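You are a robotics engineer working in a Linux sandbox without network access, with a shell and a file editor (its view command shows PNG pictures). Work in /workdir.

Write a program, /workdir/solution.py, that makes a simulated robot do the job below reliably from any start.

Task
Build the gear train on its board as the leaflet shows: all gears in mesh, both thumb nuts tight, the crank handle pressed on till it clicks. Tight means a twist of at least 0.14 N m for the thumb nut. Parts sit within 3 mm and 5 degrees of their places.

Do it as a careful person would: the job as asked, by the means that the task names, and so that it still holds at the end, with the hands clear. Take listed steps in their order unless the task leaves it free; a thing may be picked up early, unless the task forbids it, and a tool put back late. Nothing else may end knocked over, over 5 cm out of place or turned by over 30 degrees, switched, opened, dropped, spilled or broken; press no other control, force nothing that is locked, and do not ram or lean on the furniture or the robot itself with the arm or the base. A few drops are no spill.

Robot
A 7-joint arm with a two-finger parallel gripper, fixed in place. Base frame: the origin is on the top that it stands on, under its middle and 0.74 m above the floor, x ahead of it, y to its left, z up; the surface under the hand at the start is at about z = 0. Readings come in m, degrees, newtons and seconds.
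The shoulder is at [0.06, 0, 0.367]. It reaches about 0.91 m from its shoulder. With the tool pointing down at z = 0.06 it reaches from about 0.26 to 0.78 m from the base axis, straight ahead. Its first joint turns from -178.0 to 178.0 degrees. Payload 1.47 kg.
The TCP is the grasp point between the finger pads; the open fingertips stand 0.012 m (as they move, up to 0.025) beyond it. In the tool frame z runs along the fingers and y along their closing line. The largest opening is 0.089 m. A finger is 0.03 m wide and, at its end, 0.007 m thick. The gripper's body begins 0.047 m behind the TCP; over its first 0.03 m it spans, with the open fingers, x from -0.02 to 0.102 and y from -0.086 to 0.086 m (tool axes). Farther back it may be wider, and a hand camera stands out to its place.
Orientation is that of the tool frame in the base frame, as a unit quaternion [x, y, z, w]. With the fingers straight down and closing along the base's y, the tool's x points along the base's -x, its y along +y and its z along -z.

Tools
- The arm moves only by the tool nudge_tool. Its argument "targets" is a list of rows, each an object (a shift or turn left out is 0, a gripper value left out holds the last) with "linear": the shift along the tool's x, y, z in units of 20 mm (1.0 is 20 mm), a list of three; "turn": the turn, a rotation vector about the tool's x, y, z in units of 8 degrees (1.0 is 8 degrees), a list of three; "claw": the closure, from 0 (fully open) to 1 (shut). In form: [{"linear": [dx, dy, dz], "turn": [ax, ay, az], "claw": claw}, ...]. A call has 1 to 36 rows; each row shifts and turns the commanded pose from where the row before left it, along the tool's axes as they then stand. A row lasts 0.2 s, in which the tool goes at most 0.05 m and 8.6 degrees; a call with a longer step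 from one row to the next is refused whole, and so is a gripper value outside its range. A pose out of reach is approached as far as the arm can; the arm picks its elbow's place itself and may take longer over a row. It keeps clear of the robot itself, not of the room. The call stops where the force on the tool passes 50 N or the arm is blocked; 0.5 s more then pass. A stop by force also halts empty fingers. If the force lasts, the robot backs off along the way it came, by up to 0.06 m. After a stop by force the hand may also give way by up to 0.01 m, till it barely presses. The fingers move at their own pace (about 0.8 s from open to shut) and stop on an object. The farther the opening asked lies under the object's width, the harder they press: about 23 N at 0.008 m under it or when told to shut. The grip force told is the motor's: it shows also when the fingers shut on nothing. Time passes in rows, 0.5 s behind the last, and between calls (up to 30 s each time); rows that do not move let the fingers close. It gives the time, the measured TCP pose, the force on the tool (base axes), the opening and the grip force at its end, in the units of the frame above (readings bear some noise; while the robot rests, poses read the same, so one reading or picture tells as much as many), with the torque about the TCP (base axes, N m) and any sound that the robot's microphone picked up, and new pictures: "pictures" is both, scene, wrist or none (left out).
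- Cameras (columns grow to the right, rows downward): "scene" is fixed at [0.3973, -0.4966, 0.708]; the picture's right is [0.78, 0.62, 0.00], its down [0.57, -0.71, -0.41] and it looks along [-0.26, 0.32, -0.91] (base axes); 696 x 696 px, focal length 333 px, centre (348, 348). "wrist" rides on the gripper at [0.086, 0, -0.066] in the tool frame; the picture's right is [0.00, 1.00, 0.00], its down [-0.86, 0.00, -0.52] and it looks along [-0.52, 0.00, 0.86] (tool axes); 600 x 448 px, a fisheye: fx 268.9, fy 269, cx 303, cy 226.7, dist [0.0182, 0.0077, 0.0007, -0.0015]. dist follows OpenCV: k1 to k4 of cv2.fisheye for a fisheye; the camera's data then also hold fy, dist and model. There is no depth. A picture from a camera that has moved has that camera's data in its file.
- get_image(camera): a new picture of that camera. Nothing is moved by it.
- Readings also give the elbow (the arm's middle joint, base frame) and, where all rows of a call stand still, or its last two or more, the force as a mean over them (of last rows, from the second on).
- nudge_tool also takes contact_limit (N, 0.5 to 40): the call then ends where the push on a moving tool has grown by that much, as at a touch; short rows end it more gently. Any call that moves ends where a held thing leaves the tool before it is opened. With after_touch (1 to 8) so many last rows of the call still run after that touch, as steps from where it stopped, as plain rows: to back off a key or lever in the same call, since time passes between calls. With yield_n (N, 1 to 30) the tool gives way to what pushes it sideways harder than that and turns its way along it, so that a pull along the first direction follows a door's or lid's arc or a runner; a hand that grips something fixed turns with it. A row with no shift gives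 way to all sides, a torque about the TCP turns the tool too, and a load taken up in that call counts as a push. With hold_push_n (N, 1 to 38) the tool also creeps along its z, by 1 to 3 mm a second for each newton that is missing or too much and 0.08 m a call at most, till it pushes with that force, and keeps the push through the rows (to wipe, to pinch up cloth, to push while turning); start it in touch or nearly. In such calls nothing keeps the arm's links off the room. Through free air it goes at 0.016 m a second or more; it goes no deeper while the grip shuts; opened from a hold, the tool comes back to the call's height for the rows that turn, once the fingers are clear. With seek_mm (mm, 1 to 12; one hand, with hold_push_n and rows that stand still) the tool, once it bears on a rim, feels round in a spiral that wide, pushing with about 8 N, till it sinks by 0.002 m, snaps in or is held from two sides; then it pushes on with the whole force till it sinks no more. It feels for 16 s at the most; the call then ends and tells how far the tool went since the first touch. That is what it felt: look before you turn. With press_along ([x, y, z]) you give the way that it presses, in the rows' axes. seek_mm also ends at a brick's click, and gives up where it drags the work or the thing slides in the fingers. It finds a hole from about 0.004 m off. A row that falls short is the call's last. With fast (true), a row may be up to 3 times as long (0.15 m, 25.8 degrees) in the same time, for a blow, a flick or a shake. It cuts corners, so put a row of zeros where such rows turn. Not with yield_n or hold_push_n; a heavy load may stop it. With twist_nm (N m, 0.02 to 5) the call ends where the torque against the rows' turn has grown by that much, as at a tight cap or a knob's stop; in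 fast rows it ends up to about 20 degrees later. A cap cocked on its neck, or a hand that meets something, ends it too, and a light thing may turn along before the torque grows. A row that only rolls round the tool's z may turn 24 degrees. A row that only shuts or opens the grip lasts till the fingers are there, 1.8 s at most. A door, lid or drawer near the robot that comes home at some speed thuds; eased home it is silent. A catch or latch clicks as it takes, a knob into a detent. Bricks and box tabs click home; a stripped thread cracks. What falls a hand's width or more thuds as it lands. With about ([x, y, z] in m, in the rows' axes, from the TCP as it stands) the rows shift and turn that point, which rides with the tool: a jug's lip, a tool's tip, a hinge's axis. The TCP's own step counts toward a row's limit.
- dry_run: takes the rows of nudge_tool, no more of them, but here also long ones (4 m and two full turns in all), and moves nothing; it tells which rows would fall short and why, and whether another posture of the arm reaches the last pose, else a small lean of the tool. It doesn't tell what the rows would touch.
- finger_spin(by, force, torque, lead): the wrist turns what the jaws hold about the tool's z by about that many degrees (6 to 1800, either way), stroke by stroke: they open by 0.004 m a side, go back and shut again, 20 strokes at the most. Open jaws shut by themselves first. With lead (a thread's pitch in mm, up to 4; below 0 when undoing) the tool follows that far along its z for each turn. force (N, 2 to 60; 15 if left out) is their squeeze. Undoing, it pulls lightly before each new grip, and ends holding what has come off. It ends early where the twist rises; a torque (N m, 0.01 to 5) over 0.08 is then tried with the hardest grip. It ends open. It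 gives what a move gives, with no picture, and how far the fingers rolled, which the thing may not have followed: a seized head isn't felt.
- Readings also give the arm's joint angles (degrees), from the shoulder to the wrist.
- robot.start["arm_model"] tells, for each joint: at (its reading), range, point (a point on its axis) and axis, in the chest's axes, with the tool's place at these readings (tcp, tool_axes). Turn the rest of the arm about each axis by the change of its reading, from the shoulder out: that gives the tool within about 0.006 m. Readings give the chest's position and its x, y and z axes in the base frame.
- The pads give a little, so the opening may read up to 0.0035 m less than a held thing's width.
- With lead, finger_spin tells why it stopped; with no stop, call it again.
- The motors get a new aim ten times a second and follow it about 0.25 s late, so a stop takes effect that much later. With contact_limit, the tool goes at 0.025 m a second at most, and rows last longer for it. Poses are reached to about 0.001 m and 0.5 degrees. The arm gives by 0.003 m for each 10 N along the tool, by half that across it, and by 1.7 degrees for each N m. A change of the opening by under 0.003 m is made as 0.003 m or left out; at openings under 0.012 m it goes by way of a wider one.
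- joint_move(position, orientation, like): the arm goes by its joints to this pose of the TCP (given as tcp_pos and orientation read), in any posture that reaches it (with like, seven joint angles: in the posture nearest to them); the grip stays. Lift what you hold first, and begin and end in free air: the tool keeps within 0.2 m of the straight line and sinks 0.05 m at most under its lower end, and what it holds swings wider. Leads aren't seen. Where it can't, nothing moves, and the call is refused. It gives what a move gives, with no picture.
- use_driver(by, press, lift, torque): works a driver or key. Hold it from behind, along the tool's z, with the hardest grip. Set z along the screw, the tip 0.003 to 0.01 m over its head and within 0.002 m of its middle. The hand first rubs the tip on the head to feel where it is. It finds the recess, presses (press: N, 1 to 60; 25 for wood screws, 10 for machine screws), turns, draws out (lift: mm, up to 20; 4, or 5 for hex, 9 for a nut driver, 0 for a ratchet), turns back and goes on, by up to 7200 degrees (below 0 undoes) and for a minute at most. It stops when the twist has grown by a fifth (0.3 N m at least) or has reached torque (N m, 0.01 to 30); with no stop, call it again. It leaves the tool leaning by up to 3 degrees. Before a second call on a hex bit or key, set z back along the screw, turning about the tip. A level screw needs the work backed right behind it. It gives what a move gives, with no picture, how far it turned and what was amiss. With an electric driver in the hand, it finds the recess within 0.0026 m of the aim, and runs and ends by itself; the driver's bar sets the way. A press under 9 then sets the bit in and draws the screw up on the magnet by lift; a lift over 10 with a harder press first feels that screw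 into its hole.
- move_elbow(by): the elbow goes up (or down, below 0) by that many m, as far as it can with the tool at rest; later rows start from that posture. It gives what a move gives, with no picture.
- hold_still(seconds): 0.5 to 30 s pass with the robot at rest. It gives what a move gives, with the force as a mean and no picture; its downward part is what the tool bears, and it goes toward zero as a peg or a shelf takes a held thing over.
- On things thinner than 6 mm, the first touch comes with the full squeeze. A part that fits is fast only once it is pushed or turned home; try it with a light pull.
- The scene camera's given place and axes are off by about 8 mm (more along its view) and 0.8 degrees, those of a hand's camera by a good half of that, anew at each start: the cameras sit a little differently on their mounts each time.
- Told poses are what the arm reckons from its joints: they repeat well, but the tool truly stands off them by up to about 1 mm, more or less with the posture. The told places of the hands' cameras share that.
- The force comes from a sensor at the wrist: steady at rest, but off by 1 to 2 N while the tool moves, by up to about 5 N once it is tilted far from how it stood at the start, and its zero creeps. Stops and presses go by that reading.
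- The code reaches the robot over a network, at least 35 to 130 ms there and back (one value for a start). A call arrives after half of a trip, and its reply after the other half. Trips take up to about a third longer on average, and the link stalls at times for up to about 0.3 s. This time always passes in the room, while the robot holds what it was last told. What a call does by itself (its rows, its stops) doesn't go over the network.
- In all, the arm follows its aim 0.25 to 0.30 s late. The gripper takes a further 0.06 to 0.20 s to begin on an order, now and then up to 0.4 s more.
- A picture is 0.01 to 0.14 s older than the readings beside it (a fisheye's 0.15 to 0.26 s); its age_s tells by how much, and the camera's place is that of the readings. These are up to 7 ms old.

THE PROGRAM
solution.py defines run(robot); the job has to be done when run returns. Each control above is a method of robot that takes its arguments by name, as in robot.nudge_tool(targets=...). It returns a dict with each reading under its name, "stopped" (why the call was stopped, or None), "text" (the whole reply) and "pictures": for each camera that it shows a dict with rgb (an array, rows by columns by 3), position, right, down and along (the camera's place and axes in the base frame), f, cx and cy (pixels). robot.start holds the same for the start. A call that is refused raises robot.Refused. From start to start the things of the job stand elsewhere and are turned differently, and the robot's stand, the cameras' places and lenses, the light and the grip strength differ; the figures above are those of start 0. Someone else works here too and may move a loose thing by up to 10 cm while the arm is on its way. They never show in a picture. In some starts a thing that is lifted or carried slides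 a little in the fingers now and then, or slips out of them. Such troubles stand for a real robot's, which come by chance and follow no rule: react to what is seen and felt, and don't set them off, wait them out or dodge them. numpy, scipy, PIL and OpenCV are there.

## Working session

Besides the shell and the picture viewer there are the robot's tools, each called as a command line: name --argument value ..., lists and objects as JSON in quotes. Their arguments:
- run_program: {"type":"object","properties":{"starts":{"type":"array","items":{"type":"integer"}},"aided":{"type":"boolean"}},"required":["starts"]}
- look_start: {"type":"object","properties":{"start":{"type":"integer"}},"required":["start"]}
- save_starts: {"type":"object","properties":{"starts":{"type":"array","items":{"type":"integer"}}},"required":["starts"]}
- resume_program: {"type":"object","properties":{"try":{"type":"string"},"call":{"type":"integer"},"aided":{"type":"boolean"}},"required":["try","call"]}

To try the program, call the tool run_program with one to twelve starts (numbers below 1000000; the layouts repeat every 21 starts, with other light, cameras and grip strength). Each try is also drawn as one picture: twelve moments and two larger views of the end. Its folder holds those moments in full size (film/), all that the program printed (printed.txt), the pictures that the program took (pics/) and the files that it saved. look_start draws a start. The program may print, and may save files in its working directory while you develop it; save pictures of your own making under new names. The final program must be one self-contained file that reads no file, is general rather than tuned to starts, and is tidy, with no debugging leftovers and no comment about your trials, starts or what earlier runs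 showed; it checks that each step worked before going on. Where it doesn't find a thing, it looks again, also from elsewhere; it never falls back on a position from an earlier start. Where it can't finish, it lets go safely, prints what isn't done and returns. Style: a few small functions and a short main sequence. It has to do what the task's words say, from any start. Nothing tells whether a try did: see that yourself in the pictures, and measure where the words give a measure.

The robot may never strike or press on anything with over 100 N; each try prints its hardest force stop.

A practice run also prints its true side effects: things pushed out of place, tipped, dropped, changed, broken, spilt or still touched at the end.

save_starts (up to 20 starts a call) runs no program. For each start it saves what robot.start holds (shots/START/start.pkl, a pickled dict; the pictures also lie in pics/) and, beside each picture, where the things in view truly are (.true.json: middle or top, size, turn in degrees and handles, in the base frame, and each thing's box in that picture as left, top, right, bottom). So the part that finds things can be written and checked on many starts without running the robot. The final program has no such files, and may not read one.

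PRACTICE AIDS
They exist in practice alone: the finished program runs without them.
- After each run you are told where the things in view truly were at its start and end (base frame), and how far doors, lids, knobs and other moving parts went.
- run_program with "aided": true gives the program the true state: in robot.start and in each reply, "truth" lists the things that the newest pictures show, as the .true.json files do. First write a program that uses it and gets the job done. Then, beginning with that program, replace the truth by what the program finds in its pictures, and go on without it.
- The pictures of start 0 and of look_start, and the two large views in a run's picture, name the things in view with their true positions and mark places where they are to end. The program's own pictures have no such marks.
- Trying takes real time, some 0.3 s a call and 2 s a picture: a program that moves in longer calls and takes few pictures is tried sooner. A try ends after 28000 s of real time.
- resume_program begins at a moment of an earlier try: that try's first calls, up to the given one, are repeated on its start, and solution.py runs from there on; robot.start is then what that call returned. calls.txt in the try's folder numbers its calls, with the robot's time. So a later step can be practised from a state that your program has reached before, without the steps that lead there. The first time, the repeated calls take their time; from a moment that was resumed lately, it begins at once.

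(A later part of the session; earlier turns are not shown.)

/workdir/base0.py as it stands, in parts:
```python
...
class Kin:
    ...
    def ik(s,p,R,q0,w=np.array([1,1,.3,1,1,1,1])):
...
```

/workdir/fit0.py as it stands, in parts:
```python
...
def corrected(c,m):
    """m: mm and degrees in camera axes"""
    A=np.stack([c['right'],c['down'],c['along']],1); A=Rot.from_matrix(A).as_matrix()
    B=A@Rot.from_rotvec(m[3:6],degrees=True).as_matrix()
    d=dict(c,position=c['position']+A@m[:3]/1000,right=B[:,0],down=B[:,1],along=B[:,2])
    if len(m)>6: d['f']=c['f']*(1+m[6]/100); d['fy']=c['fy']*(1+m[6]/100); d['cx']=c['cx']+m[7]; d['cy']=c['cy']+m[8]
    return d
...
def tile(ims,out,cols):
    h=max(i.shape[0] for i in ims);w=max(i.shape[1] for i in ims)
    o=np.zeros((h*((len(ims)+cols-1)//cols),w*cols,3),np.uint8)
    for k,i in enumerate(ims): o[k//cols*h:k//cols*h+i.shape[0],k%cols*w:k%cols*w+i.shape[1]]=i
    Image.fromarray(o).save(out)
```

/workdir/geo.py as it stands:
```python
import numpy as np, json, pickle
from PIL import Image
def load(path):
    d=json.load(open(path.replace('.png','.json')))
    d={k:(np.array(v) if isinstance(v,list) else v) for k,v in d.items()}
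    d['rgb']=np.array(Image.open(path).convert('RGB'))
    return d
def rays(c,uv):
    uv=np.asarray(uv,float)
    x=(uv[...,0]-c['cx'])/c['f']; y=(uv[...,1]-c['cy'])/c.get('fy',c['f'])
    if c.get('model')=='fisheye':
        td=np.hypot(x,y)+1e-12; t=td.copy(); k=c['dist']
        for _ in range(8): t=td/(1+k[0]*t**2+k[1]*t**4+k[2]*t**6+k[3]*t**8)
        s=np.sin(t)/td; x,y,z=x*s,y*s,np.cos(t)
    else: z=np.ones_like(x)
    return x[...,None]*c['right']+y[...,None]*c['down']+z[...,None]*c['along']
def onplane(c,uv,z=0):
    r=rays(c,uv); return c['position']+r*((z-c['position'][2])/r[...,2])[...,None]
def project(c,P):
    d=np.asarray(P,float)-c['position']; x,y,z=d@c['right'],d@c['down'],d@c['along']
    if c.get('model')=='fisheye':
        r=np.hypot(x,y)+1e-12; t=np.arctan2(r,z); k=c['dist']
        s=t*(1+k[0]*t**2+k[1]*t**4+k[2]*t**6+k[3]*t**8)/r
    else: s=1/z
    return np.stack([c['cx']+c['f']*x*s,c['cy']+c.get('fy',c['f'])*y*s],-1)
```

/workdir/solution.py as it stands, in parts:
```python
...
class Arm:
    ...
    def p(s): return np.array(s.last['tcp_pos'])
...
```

View /workdir/v/a.png

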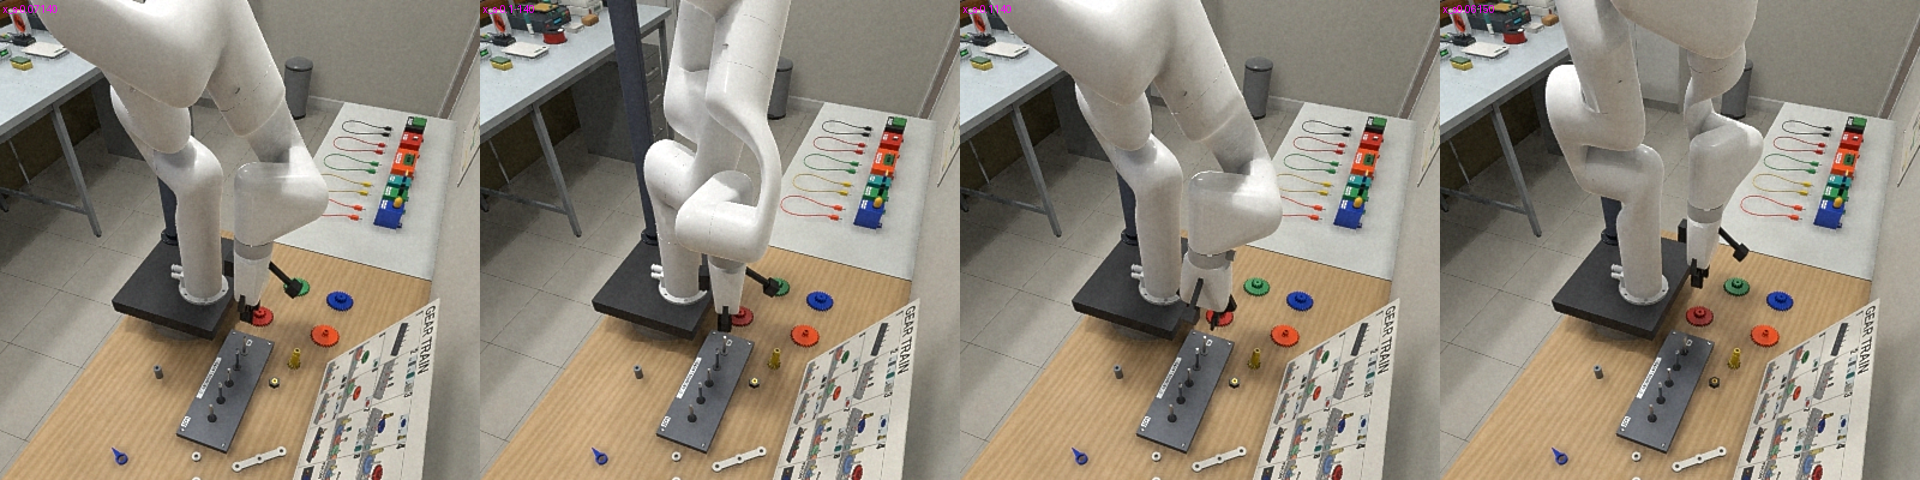

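```bash
cd /workdir
mkdir -p src; cat > src/a_geo.py <<'EOF'
"""Builds the gear train of the leaflet.  Lengths are in mm, angles in degrees, poses are 4x4."""
import cv2
import numpy as np
from scipy.spatial.transform import Rotation


class Trouble(Exception):
    """A step did not work out."""


# ---------------------------------------------------------------- poses

def shift(x=0.0, y=0.0, z=0.0):
    pose = np.eye(4)
    pose[:3, 3] = x, y, z
    return pose


def turn(x=0.0, y=0.0, z=0.0):
    pose = np.eye(4)
    pose[:3, :3] = Rotation.from_rotvec([x, y, z], degrees=True).as_matrix()
    return pose


def motion(six):
    return shift(*six[:3]) @ turn(*six[3:6])


def rotvec(pose):
    return Rotation.from_matrix(pose[:3, :3]).as_rotvec(degrees=True)


def apply(pose, points):
    return np.asarray(points, float) @ pose[:3, :3].T + pose[:3, 3]


def heading(pose):
    return np.degrees(np.arctan2(pose[1, 0], pose[0, 0]))


def tilt(pose):
    return np.degrees(np.arccos(np.clip(pose[2, 2], -1, 1)))


def wrap(angle, period=360.0):
    return (angle + period / 2) % period - period / 2


def downward(yaw, lean=0.0):
    """The tool pointing down, its camera side toward yaw; lean tips the wrist to that side."""
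    return turn(z=yaw) @ turn(y=lean) @ turn(x=180)


inv = np.linalg.inv
norm = np.linalg.norm


EOF
cat > src/b_shapes.py <<'EOF'
# ---------------------------------------------------------------- shapes

def star(radii, x=0.0, repeat=1):
    """An outline from radii at even angles round (x, 0)."""
    r = np.tile(np.asarray(radii, float), repeat)
    a = np.linspace(0, 2 * np.pi, len(r), endpoint=False)
    return np.column_stack([x + r * np.cos(a), r * np.sin(a)])


def disc(radius, x=0.0):
    return star([radius], x, 48)


def hexagon(flats):
    return star([flats / np.sqrt(3)], 0, 6)


def oblong(x, y, length, width):
    return np.array([[-1, -1], [1, -1], [1, 1], [-1, 1]]) * [length / 2, width / 2] + [x, y]


class Shape:
    """Upright prisms (outline, foot, top); a prism whose top is 0 is a hole."""
    CELL = 0.25

    def __init__(self, *prisms, spacing=1.2):
        self.solids = [p for p in prisms if p[2] > 0]
        corners = np.vstack([p[0] for p in prisms])
        self.low, self.top = corners.min(0) - 3, max(p[2] for p in prisms)
        self.middle = np.r_[(corners.min(0) + corners.max(0)) / 2, self.top / 2]
        self.radius = norm(corners - self.middle[:2], axis=1).max()
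        self.heights = np.zeros(((corners.max(0) + 3 - self.low) / self.CELL).astype(int)[::-1], np.float32)
        for outline, _, top in prisms:
            cv2.fillPoly(self.heights, [np.round((outline - self.low) / self.CELL * 16).astype(np.int32)],
                         top, shift=4)
        self.rims = np.vstack([self._rims(*prism, spacing) for prism in prisms])

    def height(self, points):
        i = np.round((points[..., :2] - self.low) / self.CELL).astype(int)
        i = np.clip(i, 0, np.array(self.heights.shape[::-1]) - 1)
        return self.heights[i[..., 1], i[..., 0]]

    def _rims(self, outline, foot, top, spacing):
        """Rows of point, tangent and outward normal along the prism's exposed rims."""
        sides = np.roll(outline, -1, 0) - outline
        lengths = norm(sides, axis=1)
        along = np.arange(spacing / 2, lengths.sum(), spacing)
        i = np.searchsorted(np.cumsum(lengths), along)
        tangent = (sides / lengths[:, None])[i]
        point = outline[i] + tangent * (along - (np.cumsum(lengths) - lengths)[i])[:, None]
        out = tangent[:, ::-1] * [1, -1] * (1 if top else -1)
        zero = np.zeros(len(i))
        rims = []
        for z in (foot, top) if top else (foot,):
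            keep = self.height(point + 0.6 * out) < (z + 0.1 if z == foot else z - 0.1)
            rims.append(np.column_stack([point, zero + z, tangent, zero, out, zero])[keep])
        return np.vstack(rims)

    def edges(self, eye):
        """Points and tangents of the edges that are seen from eye (all in the shape's frame)."""
        rows = [self.rims]
        for outline, foot, top in self.solids:
            sides = np.roll(outline, -1, 0) - outline
            out = sides[:, ::-1] * [1, -1] / norm(sides, axis=1)[:, None]
            facing = ((eye[:2] - outline) * out).sum(1) > 0
            for i in np.flatnonzero((facing != np.roll(facing, 1)) & (norm(sides, axis=1) < 25)):
                rows += [[[*outline[i], z, 0, 0, 1, *(out[i] + out[i - 1]) / 2, 0]]
                         for z in np.arange(foot + 1.5, top - 1, 2.0)]
        point, tangent, out = np.split(np.vstack(rows), 3, axis=1)
        start = point + 0.45 * out + [0, 0, 0.1]
        rise = np.maximum(eye[2] - start[:, 2:], 1.0)
        steps = np.linspace(0, 1, 40)[:, None, None] ** 2 * (self.top + 0.2 - start[:, 2:]) / rise
        path = start + steps * (eye - start)
        seen = (self.height(path) <= path[..., 2]).all(0)
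        return point[seen], tangent[seen]


BOARD_TOP, COLLAR, PITCH = 18.0, 21.0, 52.5
SHAFT_TOPS = (76.0, 89.0, 76.0, 89.0, 76.0)
BOARD = Shape((oblong(0, 0, 338, 120.4), 0, BOARD_TOP), spacing=6)
MARKS = np.vstack([BOARD.rims[BOARD.rims[:, 2] > 0]] + [
    BOARD._rims(outline, BOARD_TOP, 0, 2.5) for outline in
    (oblong(-141.4, -1.2, 20.2, 12.3), oblong(-0.3, -54.1, 130.3, 12.3), oblong(134.7, -54.1, 26.4, 12.4))])


EOF
cat > src/c_cam.py <<'EOF'
# ---------------------------------------------------------------- pictures

CAMERA = np.array([86.0, 0.0, -66.0])


def fingertip(opening):
    """How far the fingertips stand beyond the TCP."""
    return np.sqrt(55.0 ** 2 - (opening / 2 - 8.9) ** 2) - 30.0


def hand_boxes(opening):
    """Boxes (low corner, high corner) round the fingers and the gripper's body, in the tool frame."""
    half, tip = opening / 2, fingertip(opening)
    finger = [((-15.5, half, tip - 22), (15.5, half + 7.5, tip)),
              ((-15.5, half, tip - 42), (15.5, half + 13, tip - 17)),
              ((-17, half + 3, tip - 58), (17, half + 30, tip - 40)),
              ((-17, 8, -65), (17, half + 45, tip - 50))]
    other = [((a[0], -b[1], a[2]), (b[0], -a[1], b[2])) for a, b in finger]
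    return np.array(finger + other + [((-26, -45, -75), (26, 45, -47)), ((-38, -60, -150), (38, 60, -75))])


class View:
    """A picture with the pose of its camera; mount corrects the told pose."""

    def __init__(self, picture, mount=np.zeros(6), tool=None, opening=0.0):
        self.lens, self.tool, self.opening = picture, tool, opening
        self.rgb = cv2.GaussianBlur(picture["rgb"].astype(np.float32), (0, 0), 0.7)
        self.told = shift(*np.multiply(picture["position"], 1000))
        axes = np.column_stack([picture[k] for k in ("right", "down", "along")])
        self.told[:3, :3] = Rotation.from_matrix(axes).as_matrix()
        self.pose = self.told @ motion(mount)

    def project(self, points, pose=None):
        lens = self.lens
        x, y, z = np.moveaxis(apply(inv(self.pose if pose is None else pose), points), -1, 0)
        if lens.get("model") == "fisheye":
            r = np.hypot(x, y) + 1e-9
            t = np.arctan2(r, z)
            scale = t * np.polyval([*lens["dist"][::-1], 1], np.minimum(t, 1.5) ** 2) / r
        else:
            scale = 1 / np.maximum(z, 1e-3)
        return np.stack([lens["cx"] + lens["f"] * x * scale,
                         lens["cy"] + lens.get("fy", lens["f"]) * y * scale], -1)

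    def sample(self, pixels):
        return cv2.remap(self.rgb, pixels.astype(np.float32), None, cv2.INTER_LINEAR)

    def shows(self, points, margin=0.5):
        """Which points lie in the picture and are not behind the hand."""
        uv = self.project(points)
        size = np.array(self.rgb.shape[1::-1])
        seen = ((uv > 4) & (uv < size - 5)).all(-1)
        if self.tool is None:
            return seen
        seen &= norm(uv - [self.lens["cx"], self.lens["cy"]], axis=-1) < 285
        eye = apply(inv(self.tool), self.pose[:3, 3])
        ray = apply(inv(self.tool), points) - eye + 1e-9
        for low, high in hand_boxes(self.opening):
            a, b = (low - margin - eye) / ray, (high + margin - eye) / ray
            enter, leave = np.minimum(a, b).max(-1), np.maximum(a, b).min(-1)
            seen &= (enter > leave) | (enter > 1) | (leave < 0)
        return seen

    def match(self, points, tangents, reach):
        """The nearest strong colour edge across each model edge: pixel, normal and weight."""
        uv = self.project(points)
        normal = (self.project(points + 0.1 * tangents) - uv)[:, ::-1] * [-1, 1]
        normal /= norm(normal, axis=1)[:, None] + 1e-12
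        offsets = np.arange(-reach - 1, reach + 1.01, 0.25)
        colours = self.sample(uv[:, None] + offsets[:, None] * normal[:, None])
        slope = norm(colours[:, 4:] - colours[:, :-4], axis=-1) / np.sqrt(colours.mean((1, 2)) + 10)[:, None]
        before, peak, after, offsets = slope[:, :-2], slope[:, 1:-1], slope[:, 2:], offsets[3:-3]
        score = peak * ((peak >= before) & (peak > after)) * np.exp(-0.7 * (offsets / reach) ** 2)
        best = np.arange(len(uv)), score.argmax(1)
        a, b, c = before[best], peak[best], after[best]
        found = offsets[best[1]] + np.clip(0.125 * (a - c) / (a - 2 * b + c - 1e-9), -0.2, 0.2)
        return uv + found[:, None] * normal, normal, np.clip(b - 0.35, 0, 1) * (score[best] > 0)


def fit(model, spread, reaches):
    """Fits model edges to the pictures.

    model(x) lists (view, camera pose, thing's pose, edges function); x has the prior 0 +- spread.
    Returns x and the share of the edges that was found."""
    spread = np.asarray(spread, float)
    x = np.zeros(len(spread))
    for reach in reaches:
        found = []
        for view, camera, thing, edges in model(x):
            placed = view.pose @ inv(camera) @ thing
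            points, tangents = edges(apply(inv(thing), camera[:3, 3]))
            seen = view.shows(apply(placed, points))
            points = np.vstack([points[seen], points[:1]])
            tangents = np.vstack([tangents[seen], tangents[:1]])
            found.append((points, *view.match(apply(placed, points), tangents @ placed[:3, :3].T, reach)))

        def misses(y):
            return np.concatenate([((view.project(apply(thing, points), camera) - uv) * normal).sum(1)
                                   for (view, camera, thing, _), (points, uv, normal, _) in zip(model(y), found)])

        strength, miss = np.concatenate([f[3] for f in found]), misses(x)
        slopes = np.column_stack([(misses(x + 0.01 * d) - miss) / 0.01 for d in np.diag(spread)])
        step = np.zeros(len(x))
        for _ in range(8):
            weight = strength / (1 + ((miss + slopes @ step) / (0.25 * reach)) ** 2)
            step = -np.linalg.solve(slopes.T * weight @ slopes + np.eye(len(x)),
                                    slopes.T @ (weight * miss) + x / np.maximum(spread, 1e-9))
        x = x + step * spread
    return x, np.mean((np.abs(miss + slopes @ step) < 0.7) & (strength > 0.2))


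def board_edges(eye):
    return MARKS[:, :3], MARKS[:, 3:6]


EOF
cat > t.py <<'EOF'
import sys,glob
exec(open('src/a_geo.py').read()+open('src/b_shapes.py').read()+open('src/c_cam.py').read())
from geo import load
np.set_printoptions(precision=2,suppress=True,linewidth=150)
def LV(f,mount=np.zeros(6)):
    c=load(f); T=shift(*c['tcp']*1000); T[:3,:3]=Rotation.from_quat(c['quat']).as_matrix()
    return View(c,mount,T,c['grip']*1000)
V=[LV(f'runs/005_start0/x_{n}.png') for n in 'board0 board1 board2 board3 board4'.split()]
B=shift(252,-148,0)@turn(z=-90)
import time;t=time.time()
x,q=fit(lambda x:[(v,v.told@motion(x[:6]),B@motion([x[6],x[7],0,0,0,x[8]]),board_edges) for v in V],[5,5,5,.5,.5,.5,10,10,3],(20,14,10,6,4,3,2,2,1.5))
print(x,q,time.time()-t,(B@motion([x[6],x[7],0,0,0,x[8]]))[:2,3])
from fit0 import tile
ims=[]
for f in ['runs/005_start0/x_claw0.png','runs/005_start0/x_claw0.5.png','runs/006_start0/x_held2.png','runs/005_start0/x_claw1.png']:
    v=LV(f,x[:6]); from geo import rays
    U,W=np.meshgrid(np.arange(600),np.arange(448)); r=rays(dict(v.lens,right=v.pose[:3,0],down=v.pose[:3,1],along=v.pose[:3,2]),np.stack([U,W],-1))
    m=v.shows(v.pose[:3,3]+r*300,0).astype(np.uint8)
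    im=(255*(v.lens['rgb']/255.)**0.5).astype(np.uint8); im=cv2.resize(im,None,fx=2,fy=2); m=cv2.resize(m,None,fx=2,fy=2,interpolation=0); im[m!=cv2.erode(m,np.ones((2,2)))]=(255,0,255); ims.append(im[450:,150:1050])
tile(ims,'v/a.png',2)
EOF
python3 t.py
```

```text
[ 1.86 -0.03 -8.48 -0.19 -0.08 -0.18  2.02  8.57  0.41] 0.7744063324538258 0.15064430236816406 [ 260.57 -150.02]
```

View /workdir/v/a.png

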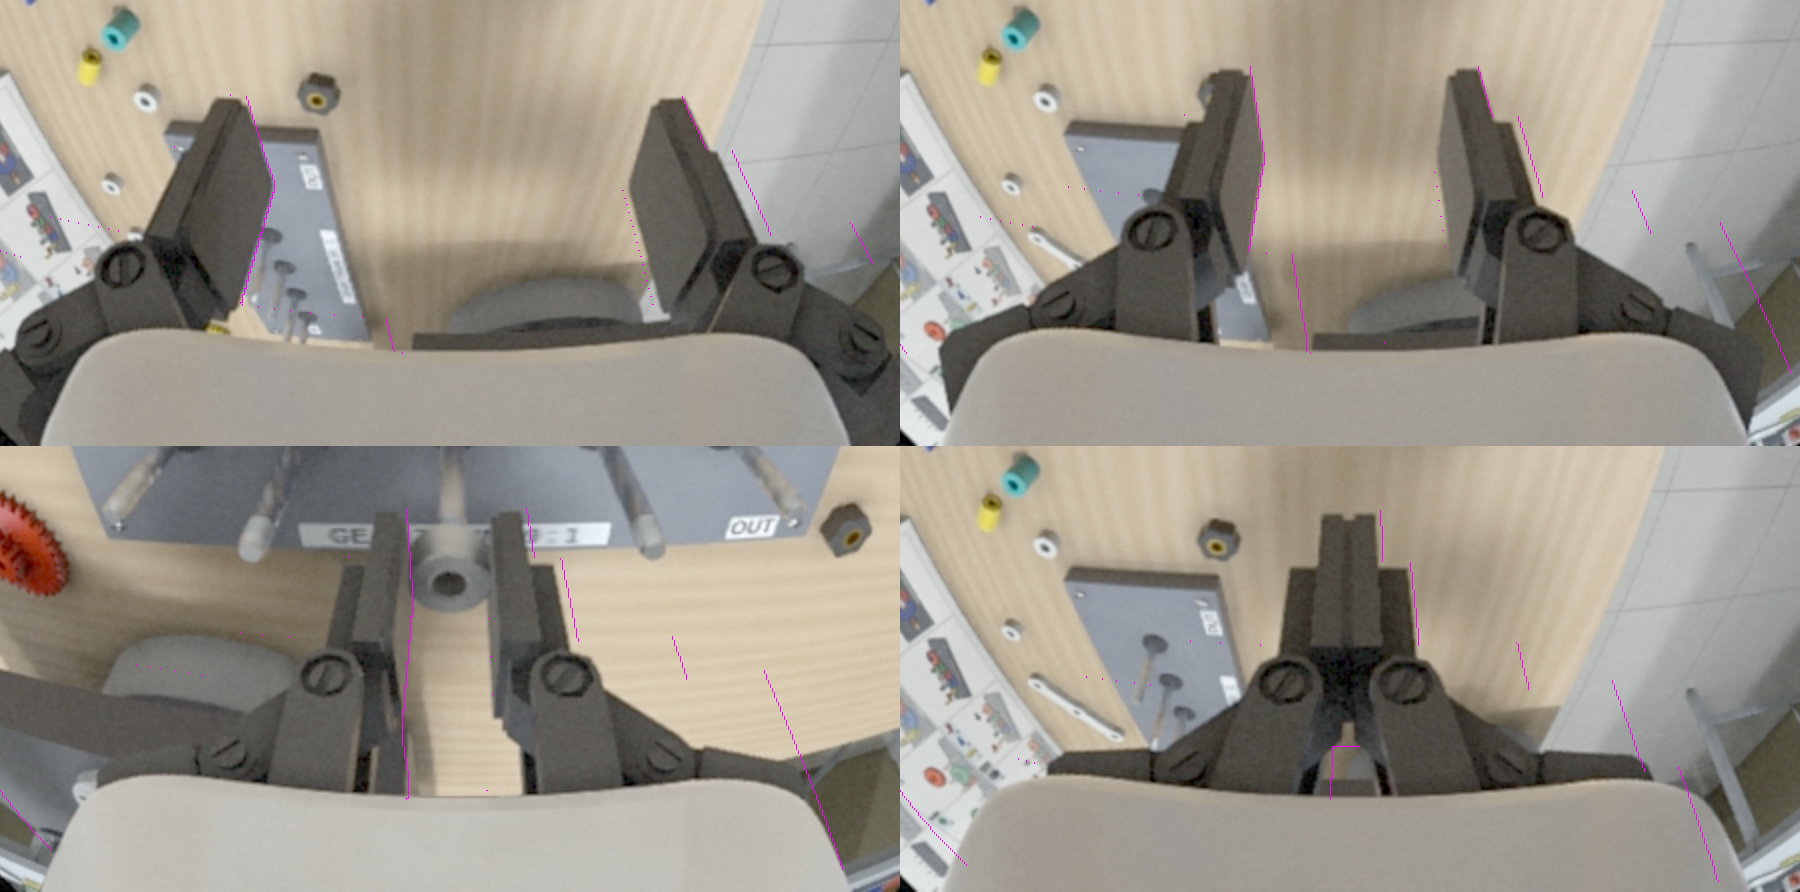

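```bash
cd /workdir; ls; cat src/a_geo.py src/b_shapes.py src/c_cam.py
```

```text
base0.py
base1.py
boards.pkl
cal0.npy
fit0.py
geo.py
ik.py
kin.py
lib0.py
mont.py
pics
runs
shots
solution.py
src
start0
t.py
v
"""Builds the gear train of the leaflet.  Lengths are in mm, angles in degrees, poses are 4x4."""
import cv2
import numpy as np
from scipy.spatial.transform import Rotation


class Trouble(Exception):
    """A step did not work out."""


# ---------------------------------------------------------------- poses

def shift(x=0.0, y=0.0, z=0.0):
    pose = np.eye(4)
    pose[:3, 3] = x, y, z
    return pose


def turn(x=0.0, y=0.0, z=0.0):
    pose = np.eye(4)
    pose[:3, :3] = Rotation.from_rotvec([x, y, z], degrees=True).as_matrix()
    return pose


def motion(six):
    return shift(*six[:3]) @ turn(*six[3:6])


def rotvec(pose):
    return Rotation.from_matrix(pose[:3, :3]).as_rotvec(degrees=True)


def apply(pose, points):
    return np.asarray(points, float) @ pose[:3, :3].T + pose[:3, 3]


def heading(pose):
    return np.degrees(np.arctan2(pose[1, 0], pose[0, 0]))


def tilt(pose):
    return np.degrees(np.arccos(np.clip(pose[2, 2], -1, 1)))


def wrap(angle, period=360.0):
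    return (angle + period / 2) % period - period / 2


def downward(yaw, lean=0.0):
    """The tool pointing down, its camera side toward yaw; lean tips the wrist to that side."""
    return turn(z=yaw) @ turn(y=lean) @ turn(x=180)


inv = np.linalg.inv
norm = np.linalg.norm


# ---------------------------------------------------------------- shapes

def star(radii, x=0.0, repeat=1):
    """An outline from radii at even angles round (x, 0)."""
    r = np.tile(np.asarray(radii, float), repeat)
    a = np.linspace(0, 2 * np.pi, len(r), endpoint=False)
    return np.column_stack([x + r * np.cos(a), r * np.sin(a)])


def disc(radius, x=0.0):
    return star([radius], x, 48)


def hexagon(flats):
    return star([flats / np.sqrt(3)], 0, 6)


def oblong(x, y, length, width):
    return np.array([[-1, -1], [1, -1], [1, 1], [-1, 1]]) * [length / 2, width / 2] + [x, y]


class Shape:
    """Upright prisms (outline, foot, top); a prism whose top is 0 is a hole."""
    CELL = 0.25

    def __init__(self, *prisms, spacing=1.2):
        self.solids = [p for p in prisms if p[2] > 0]
        corners = np.vstack([p[0] for p in prisms])
        self.low, self.top = corners.min(0) - 3, max(p[2] for p in prisms)
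        self.middle = np.r_[(corners.min(0) + corners.max(0)) / 2, self.top / 2]
        self.radius = norm(corners - self.middle[:2], axis=1).max()
        self.heights = np.zeros(((corners.max(0) + 3 - self.low) / self.CELL).astype(int)[::-1], np.float32)
        for outline, _, top in prisms:
            cv2.fillPoly(self.heights, [np.round((outline - self.low) / self.CELL * 16).astype(np.int32)],
                         top, shift=4)
        self.rims = np.vstack([self._rims(*prism, spacing) for prism in prisms])

    def height(self, points):
        i = np.round((points[..., :2] - self.low) / self.CELL).astype(int)
        i = np.clip(i, 0, np.array(self.heights.shape[::-1]) - 1)
        return self.heights[i[..., 1], i[..., 0]]

    def _rims(self, outline, foot, top, spacing):
        """Rows of point, tangent and outward normal along the prism's exposed rims."""
        sides = np.roll(outline, -1, 0) - outline
        lengths = norm(sides, axis=1)
        along = np.arange(spacing / 2, lengths.sum(), spacing)
        i = np.searchsorted(np.cumsum(lengths), along)
        tangent = (sides / lengths[:, None])[i]
        point = outline[i] + tangent * (along - (np.cumsum(lengths) - lengths)[i])[:, None]
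        out = tangent[:, ::-1] * [1, -1] * (1 if top else -1)
        zero = np.zeros(len(i))
        rims = []
        for z in (foot, top) if top else (foot,):
            keep = self.height(point + 0.6 * out) < (z + 0.1 if z == foot else z - 0.1)
            rims.append(np.column_stack([point, zero + z, tangent, zero, out, zero])[keep])
        return np.vstack(rims)

    def edges(self, eye):
        """Points and tangents of the edges that are seen from eye (all in the shape's frame)."""
        rows = [self.rims]
        for outline, foot, top in self.solids:
            sides = np.roll(outline, -1, 0) - outline
            out = sides[:, ::-1] * [1, -1] / norm(sides, axis=1)[:, None]
            facing = ((eye[:2] - outline) * out).sum(1) > 0
            for i in np.flatnonzero((facing != np.roll(facing, 1)) & (norm(sides, axis=1) < 25)):
                rows += [[[*outline[i], z, 0, 0, 1, *(out[i] + out[i - 1]) / 2, 0]]
                         for z in np.arange(foot + 1.5, top - 1, 2.0)]
        point, tangent, out = np.split(np.vstack(rows), 3, axis=1)
        start = point + 0.45 * out + [0, 0, 0.1]
        rise = np.maximum(eye[2] - start[:, 2:], 1.0)
        steps = np.linspace(0, 1, 40)[:, None, None] ** 2 * (self.top + 0.2 - start[:, 2:]) / rise
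        path = start + steps * (eye - start)
        seen = (self.height(path) <= path[..., 2]).all(0)
        return point[seen], tangent[seen]


BOARD_TOP, COLLAR, PITCH = 18.0, 21.0, 52.5
SHAFT_TOPS = (76.0, 89.0, 76.0, 89.0, 76.0)
BOARD = Shape((oblong(0, 0, 338, 120.4), 0, BOARD_TOP), spacing=6)
MARKS = np.vstack([BOARD.rims[BOARD.rims[:, 2] > 0]] + [
    BOARD._rims(outline, BOARD_TOP, 0, 2.5) for outline in
    (oblong(-141.4, -1.2, 20.2, 12.3), oblong(-0.3, -54.1, 130.3, 12.3), oblong(134.7, -54.1, 26.4, 12.4))])


# ---------------------------------------------------------------- pictures

CAMERA = np.array([86.0, 0.0, -66.0])


def fingertip(opening):
    """How far the fingertips stand beyond the TCP."""
    return np.sqrt(55.0 ** 2 - (opening / 2 - 8.9) ** 2) - 30.0


def hand_boxes(opening):
    """Boxes (low corner, high corner) round the fingers and the gripper's body, in the tool frame."""
    half, tip = opening / 2, fingertip(opening)
    finger = [((-15.5, half, tip - 22), (15.5, half + 7.5, tip)),
              ((-15.5, half, tip - 42), (15.5, half + 13, tip - 17)),
              ((-17, half + 3, tip - 58), (17, half + 30, tip - 40)),
              ((-17, 8, -65), (17, half + 45, tip - 50))]
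    other = [((a[0], -b[1], a[2]), (b[0], -a[1], b[2])) for a, b in finger]
    return np.array(finger + other + [((-26, -45, -75), (26, 45, -47)), ((-38, -60, -150), (38, 60, -75))])


class View:
    """A picture with the pose of its camera; mount corrects the told pose."""

    def __init__(self, picture, mount=np.zeros(6), tool=None, opening=0.0):
        self.lens, self.tool, self.opening = picture, tool, opening
        self.rgb = cv2.GaussianBlur(picture["rgb"].astype(np.float32), (0, 0), 0.7)
        self.told = shift(*np.multiply(picture["position"], 1000))
        axes = np.column_stack([picture[k] for k in ("right", "down", "along")])
        self.told[:3, :3] = Rotation.from_matrix(axes).as_matrix()
        self.pose = self.told @ motion(mount)

    def project(self, points, pose=None):
        lens = self.lens
        x, y, z = np.moveaxis(apply(inv(self.pose if pose is None else pose), points), -1, 0)
        if lens.get("model") == "fisheye":
            r = np.hypot(x, y) + 1e-9
            t = np.arctan2(r, z)
            scale = t * np.polyval([*lens["dist"][::-1], 1], np.minimum(t, 1.5) ** 2) / r
        else:
            scale = 1 / np.maximum(z, 1e-3)
        return np.stack([lens["cx"] + lens["f"] * x * scale,
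                         lens["cy"] + lens.get("fy", lens["f"]) * y * scale], -1)

    def sample(self, pixels):
        return cv2.remap(self.rgb, pixels.astype(np.float32), None, cv2.INTER_LINEAR)

    def shows(self, points, margin=0.5):
        """Which points lie in the picture and are not behind the hand."""
        uv = self.project(points)
        size = np.array(self.rgb.shape[1::-1])
        seen = ((uv > 4) & (uv < size - 5)).all(-1)
        if self.tool is None:
            return seen
        seen &= norm(uv - [self.lens["cx"], self.lens["cy"]], axis=-1) < 285
        eye = apply(inv(self.tool), self.pose[:3, 3])
        ray = apply(inv(self.tool), points) - eye + 1e-9
        for low, high in hand_boxes(self.opening):
            a, b = (low - margin - eye) / ray, (high + margin - eye) / ray
            enter, leave = np.minimum(a, b).max(-1), np.maximum(a, b).min(-1)
            seen &= (enter > leave) | (enter > 1) | (leave < 0)
        return seen

    def match(self, points, tangents, reach):
        """The nearest strong colour edge across each model edge: pixel, normal and weight."""
        uv = self.project(points)
        normal = (self.project(points + 0.1 * tangents) - uv)[:, ::-1] * [-1, 1]
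        normal /= norm(normal, axis=1)[:, None] + 1e-12
        offsets = np.arange(-reach - 1, reach + 1.01, 0.25)
        colours = self.sample(uv[:, None] + offsets[:, None] * normal[:, None])
        slope = norm(colours[:, 4:] - colours[:, :-4], axis=-1) / np.sqrt(colours.mean((1, 2)) + 10)[:, None]
        before, peak, after, offsets = slope[:, :-2], slope[:, 1:-1], slope[:, 2:], offsets[3:-3]
        score = peak * ((peak >= before) & (peak > after)) * np.exp(-0.7 * (offsets / reach) ** 2)
        best = np.arange(len(uv)), score.argmax(1)
        a, b, c = before[best], peak[best], after[best]
        found = offsets[best[1]] + np.clip(0.125 * (a - c) / (a - 2 * b + c - 1e-9), -0.2, 0.2)
        return uv + found[:, None] * normal, normal, np.clip(b - 0.35, 0, 1) * (score[best] > 0)


def fit(model, spread, reaches):
    """Fits model edges to the pictures.

    model(x) lists (view, camera pose, thing's pose, edges function); x has the prior 0 +- spread.
    Returns x and the share of the edges that was found."""
    spread = np.asarray(spread, float)
    x = np.zeros(len(spread))
    for reach in reaches:
        found = []
        for view, camera, thing, edges in model(x):
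            placed = view.pose @ inv(camera) @ thing
            points, tangents = edges(apply(inv(thing), camera[:3, 3]))
            seen = view.shows(apply(placed, points))
            points = np.vstack([points[seen], points[:1]])
            tangents = np.vstack([tangents[seen], tangents[:1]])
            found.append((points, *view.match(apply(placed, points), tangents @ placed[:3, :3].T, reach)))

        def misses(y):
            return np.concatenate([((view.project(apply(thing, points), camera) - uv) * normal).sum(1)
                                   for (view, camera, thing, _), (points, uv, normal, _) in zip(model(y), found)])

        strength, miss = np.concatenate([f[3] for f in found]), misses(x)
        slopes = np.column_stack([(misses(x + 0.01 * d) - miss) / 0.01 for d in np.diag(spread)])
        step = np.zeros(len(x))
        for _ in range(8):
            weight = strength / (1 + ((miss + slopes @ step) / (0.25 * reach)) ** 2)
            step = -np.linalg.solve(slopes.T * weight @ slopes + np.eye(len(x)),
                                    slopes.T @ (weight * miss) + x / np.maximum(spread, 1e-9))
        x = x + step * spread
    return x, np.mean((np.abs(miss + slopes @ step) < 0.7) & (strength > 0.2))


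def board_edges(eye):
    return MARKS[:, :3], MARKS[:, 3:6]
```

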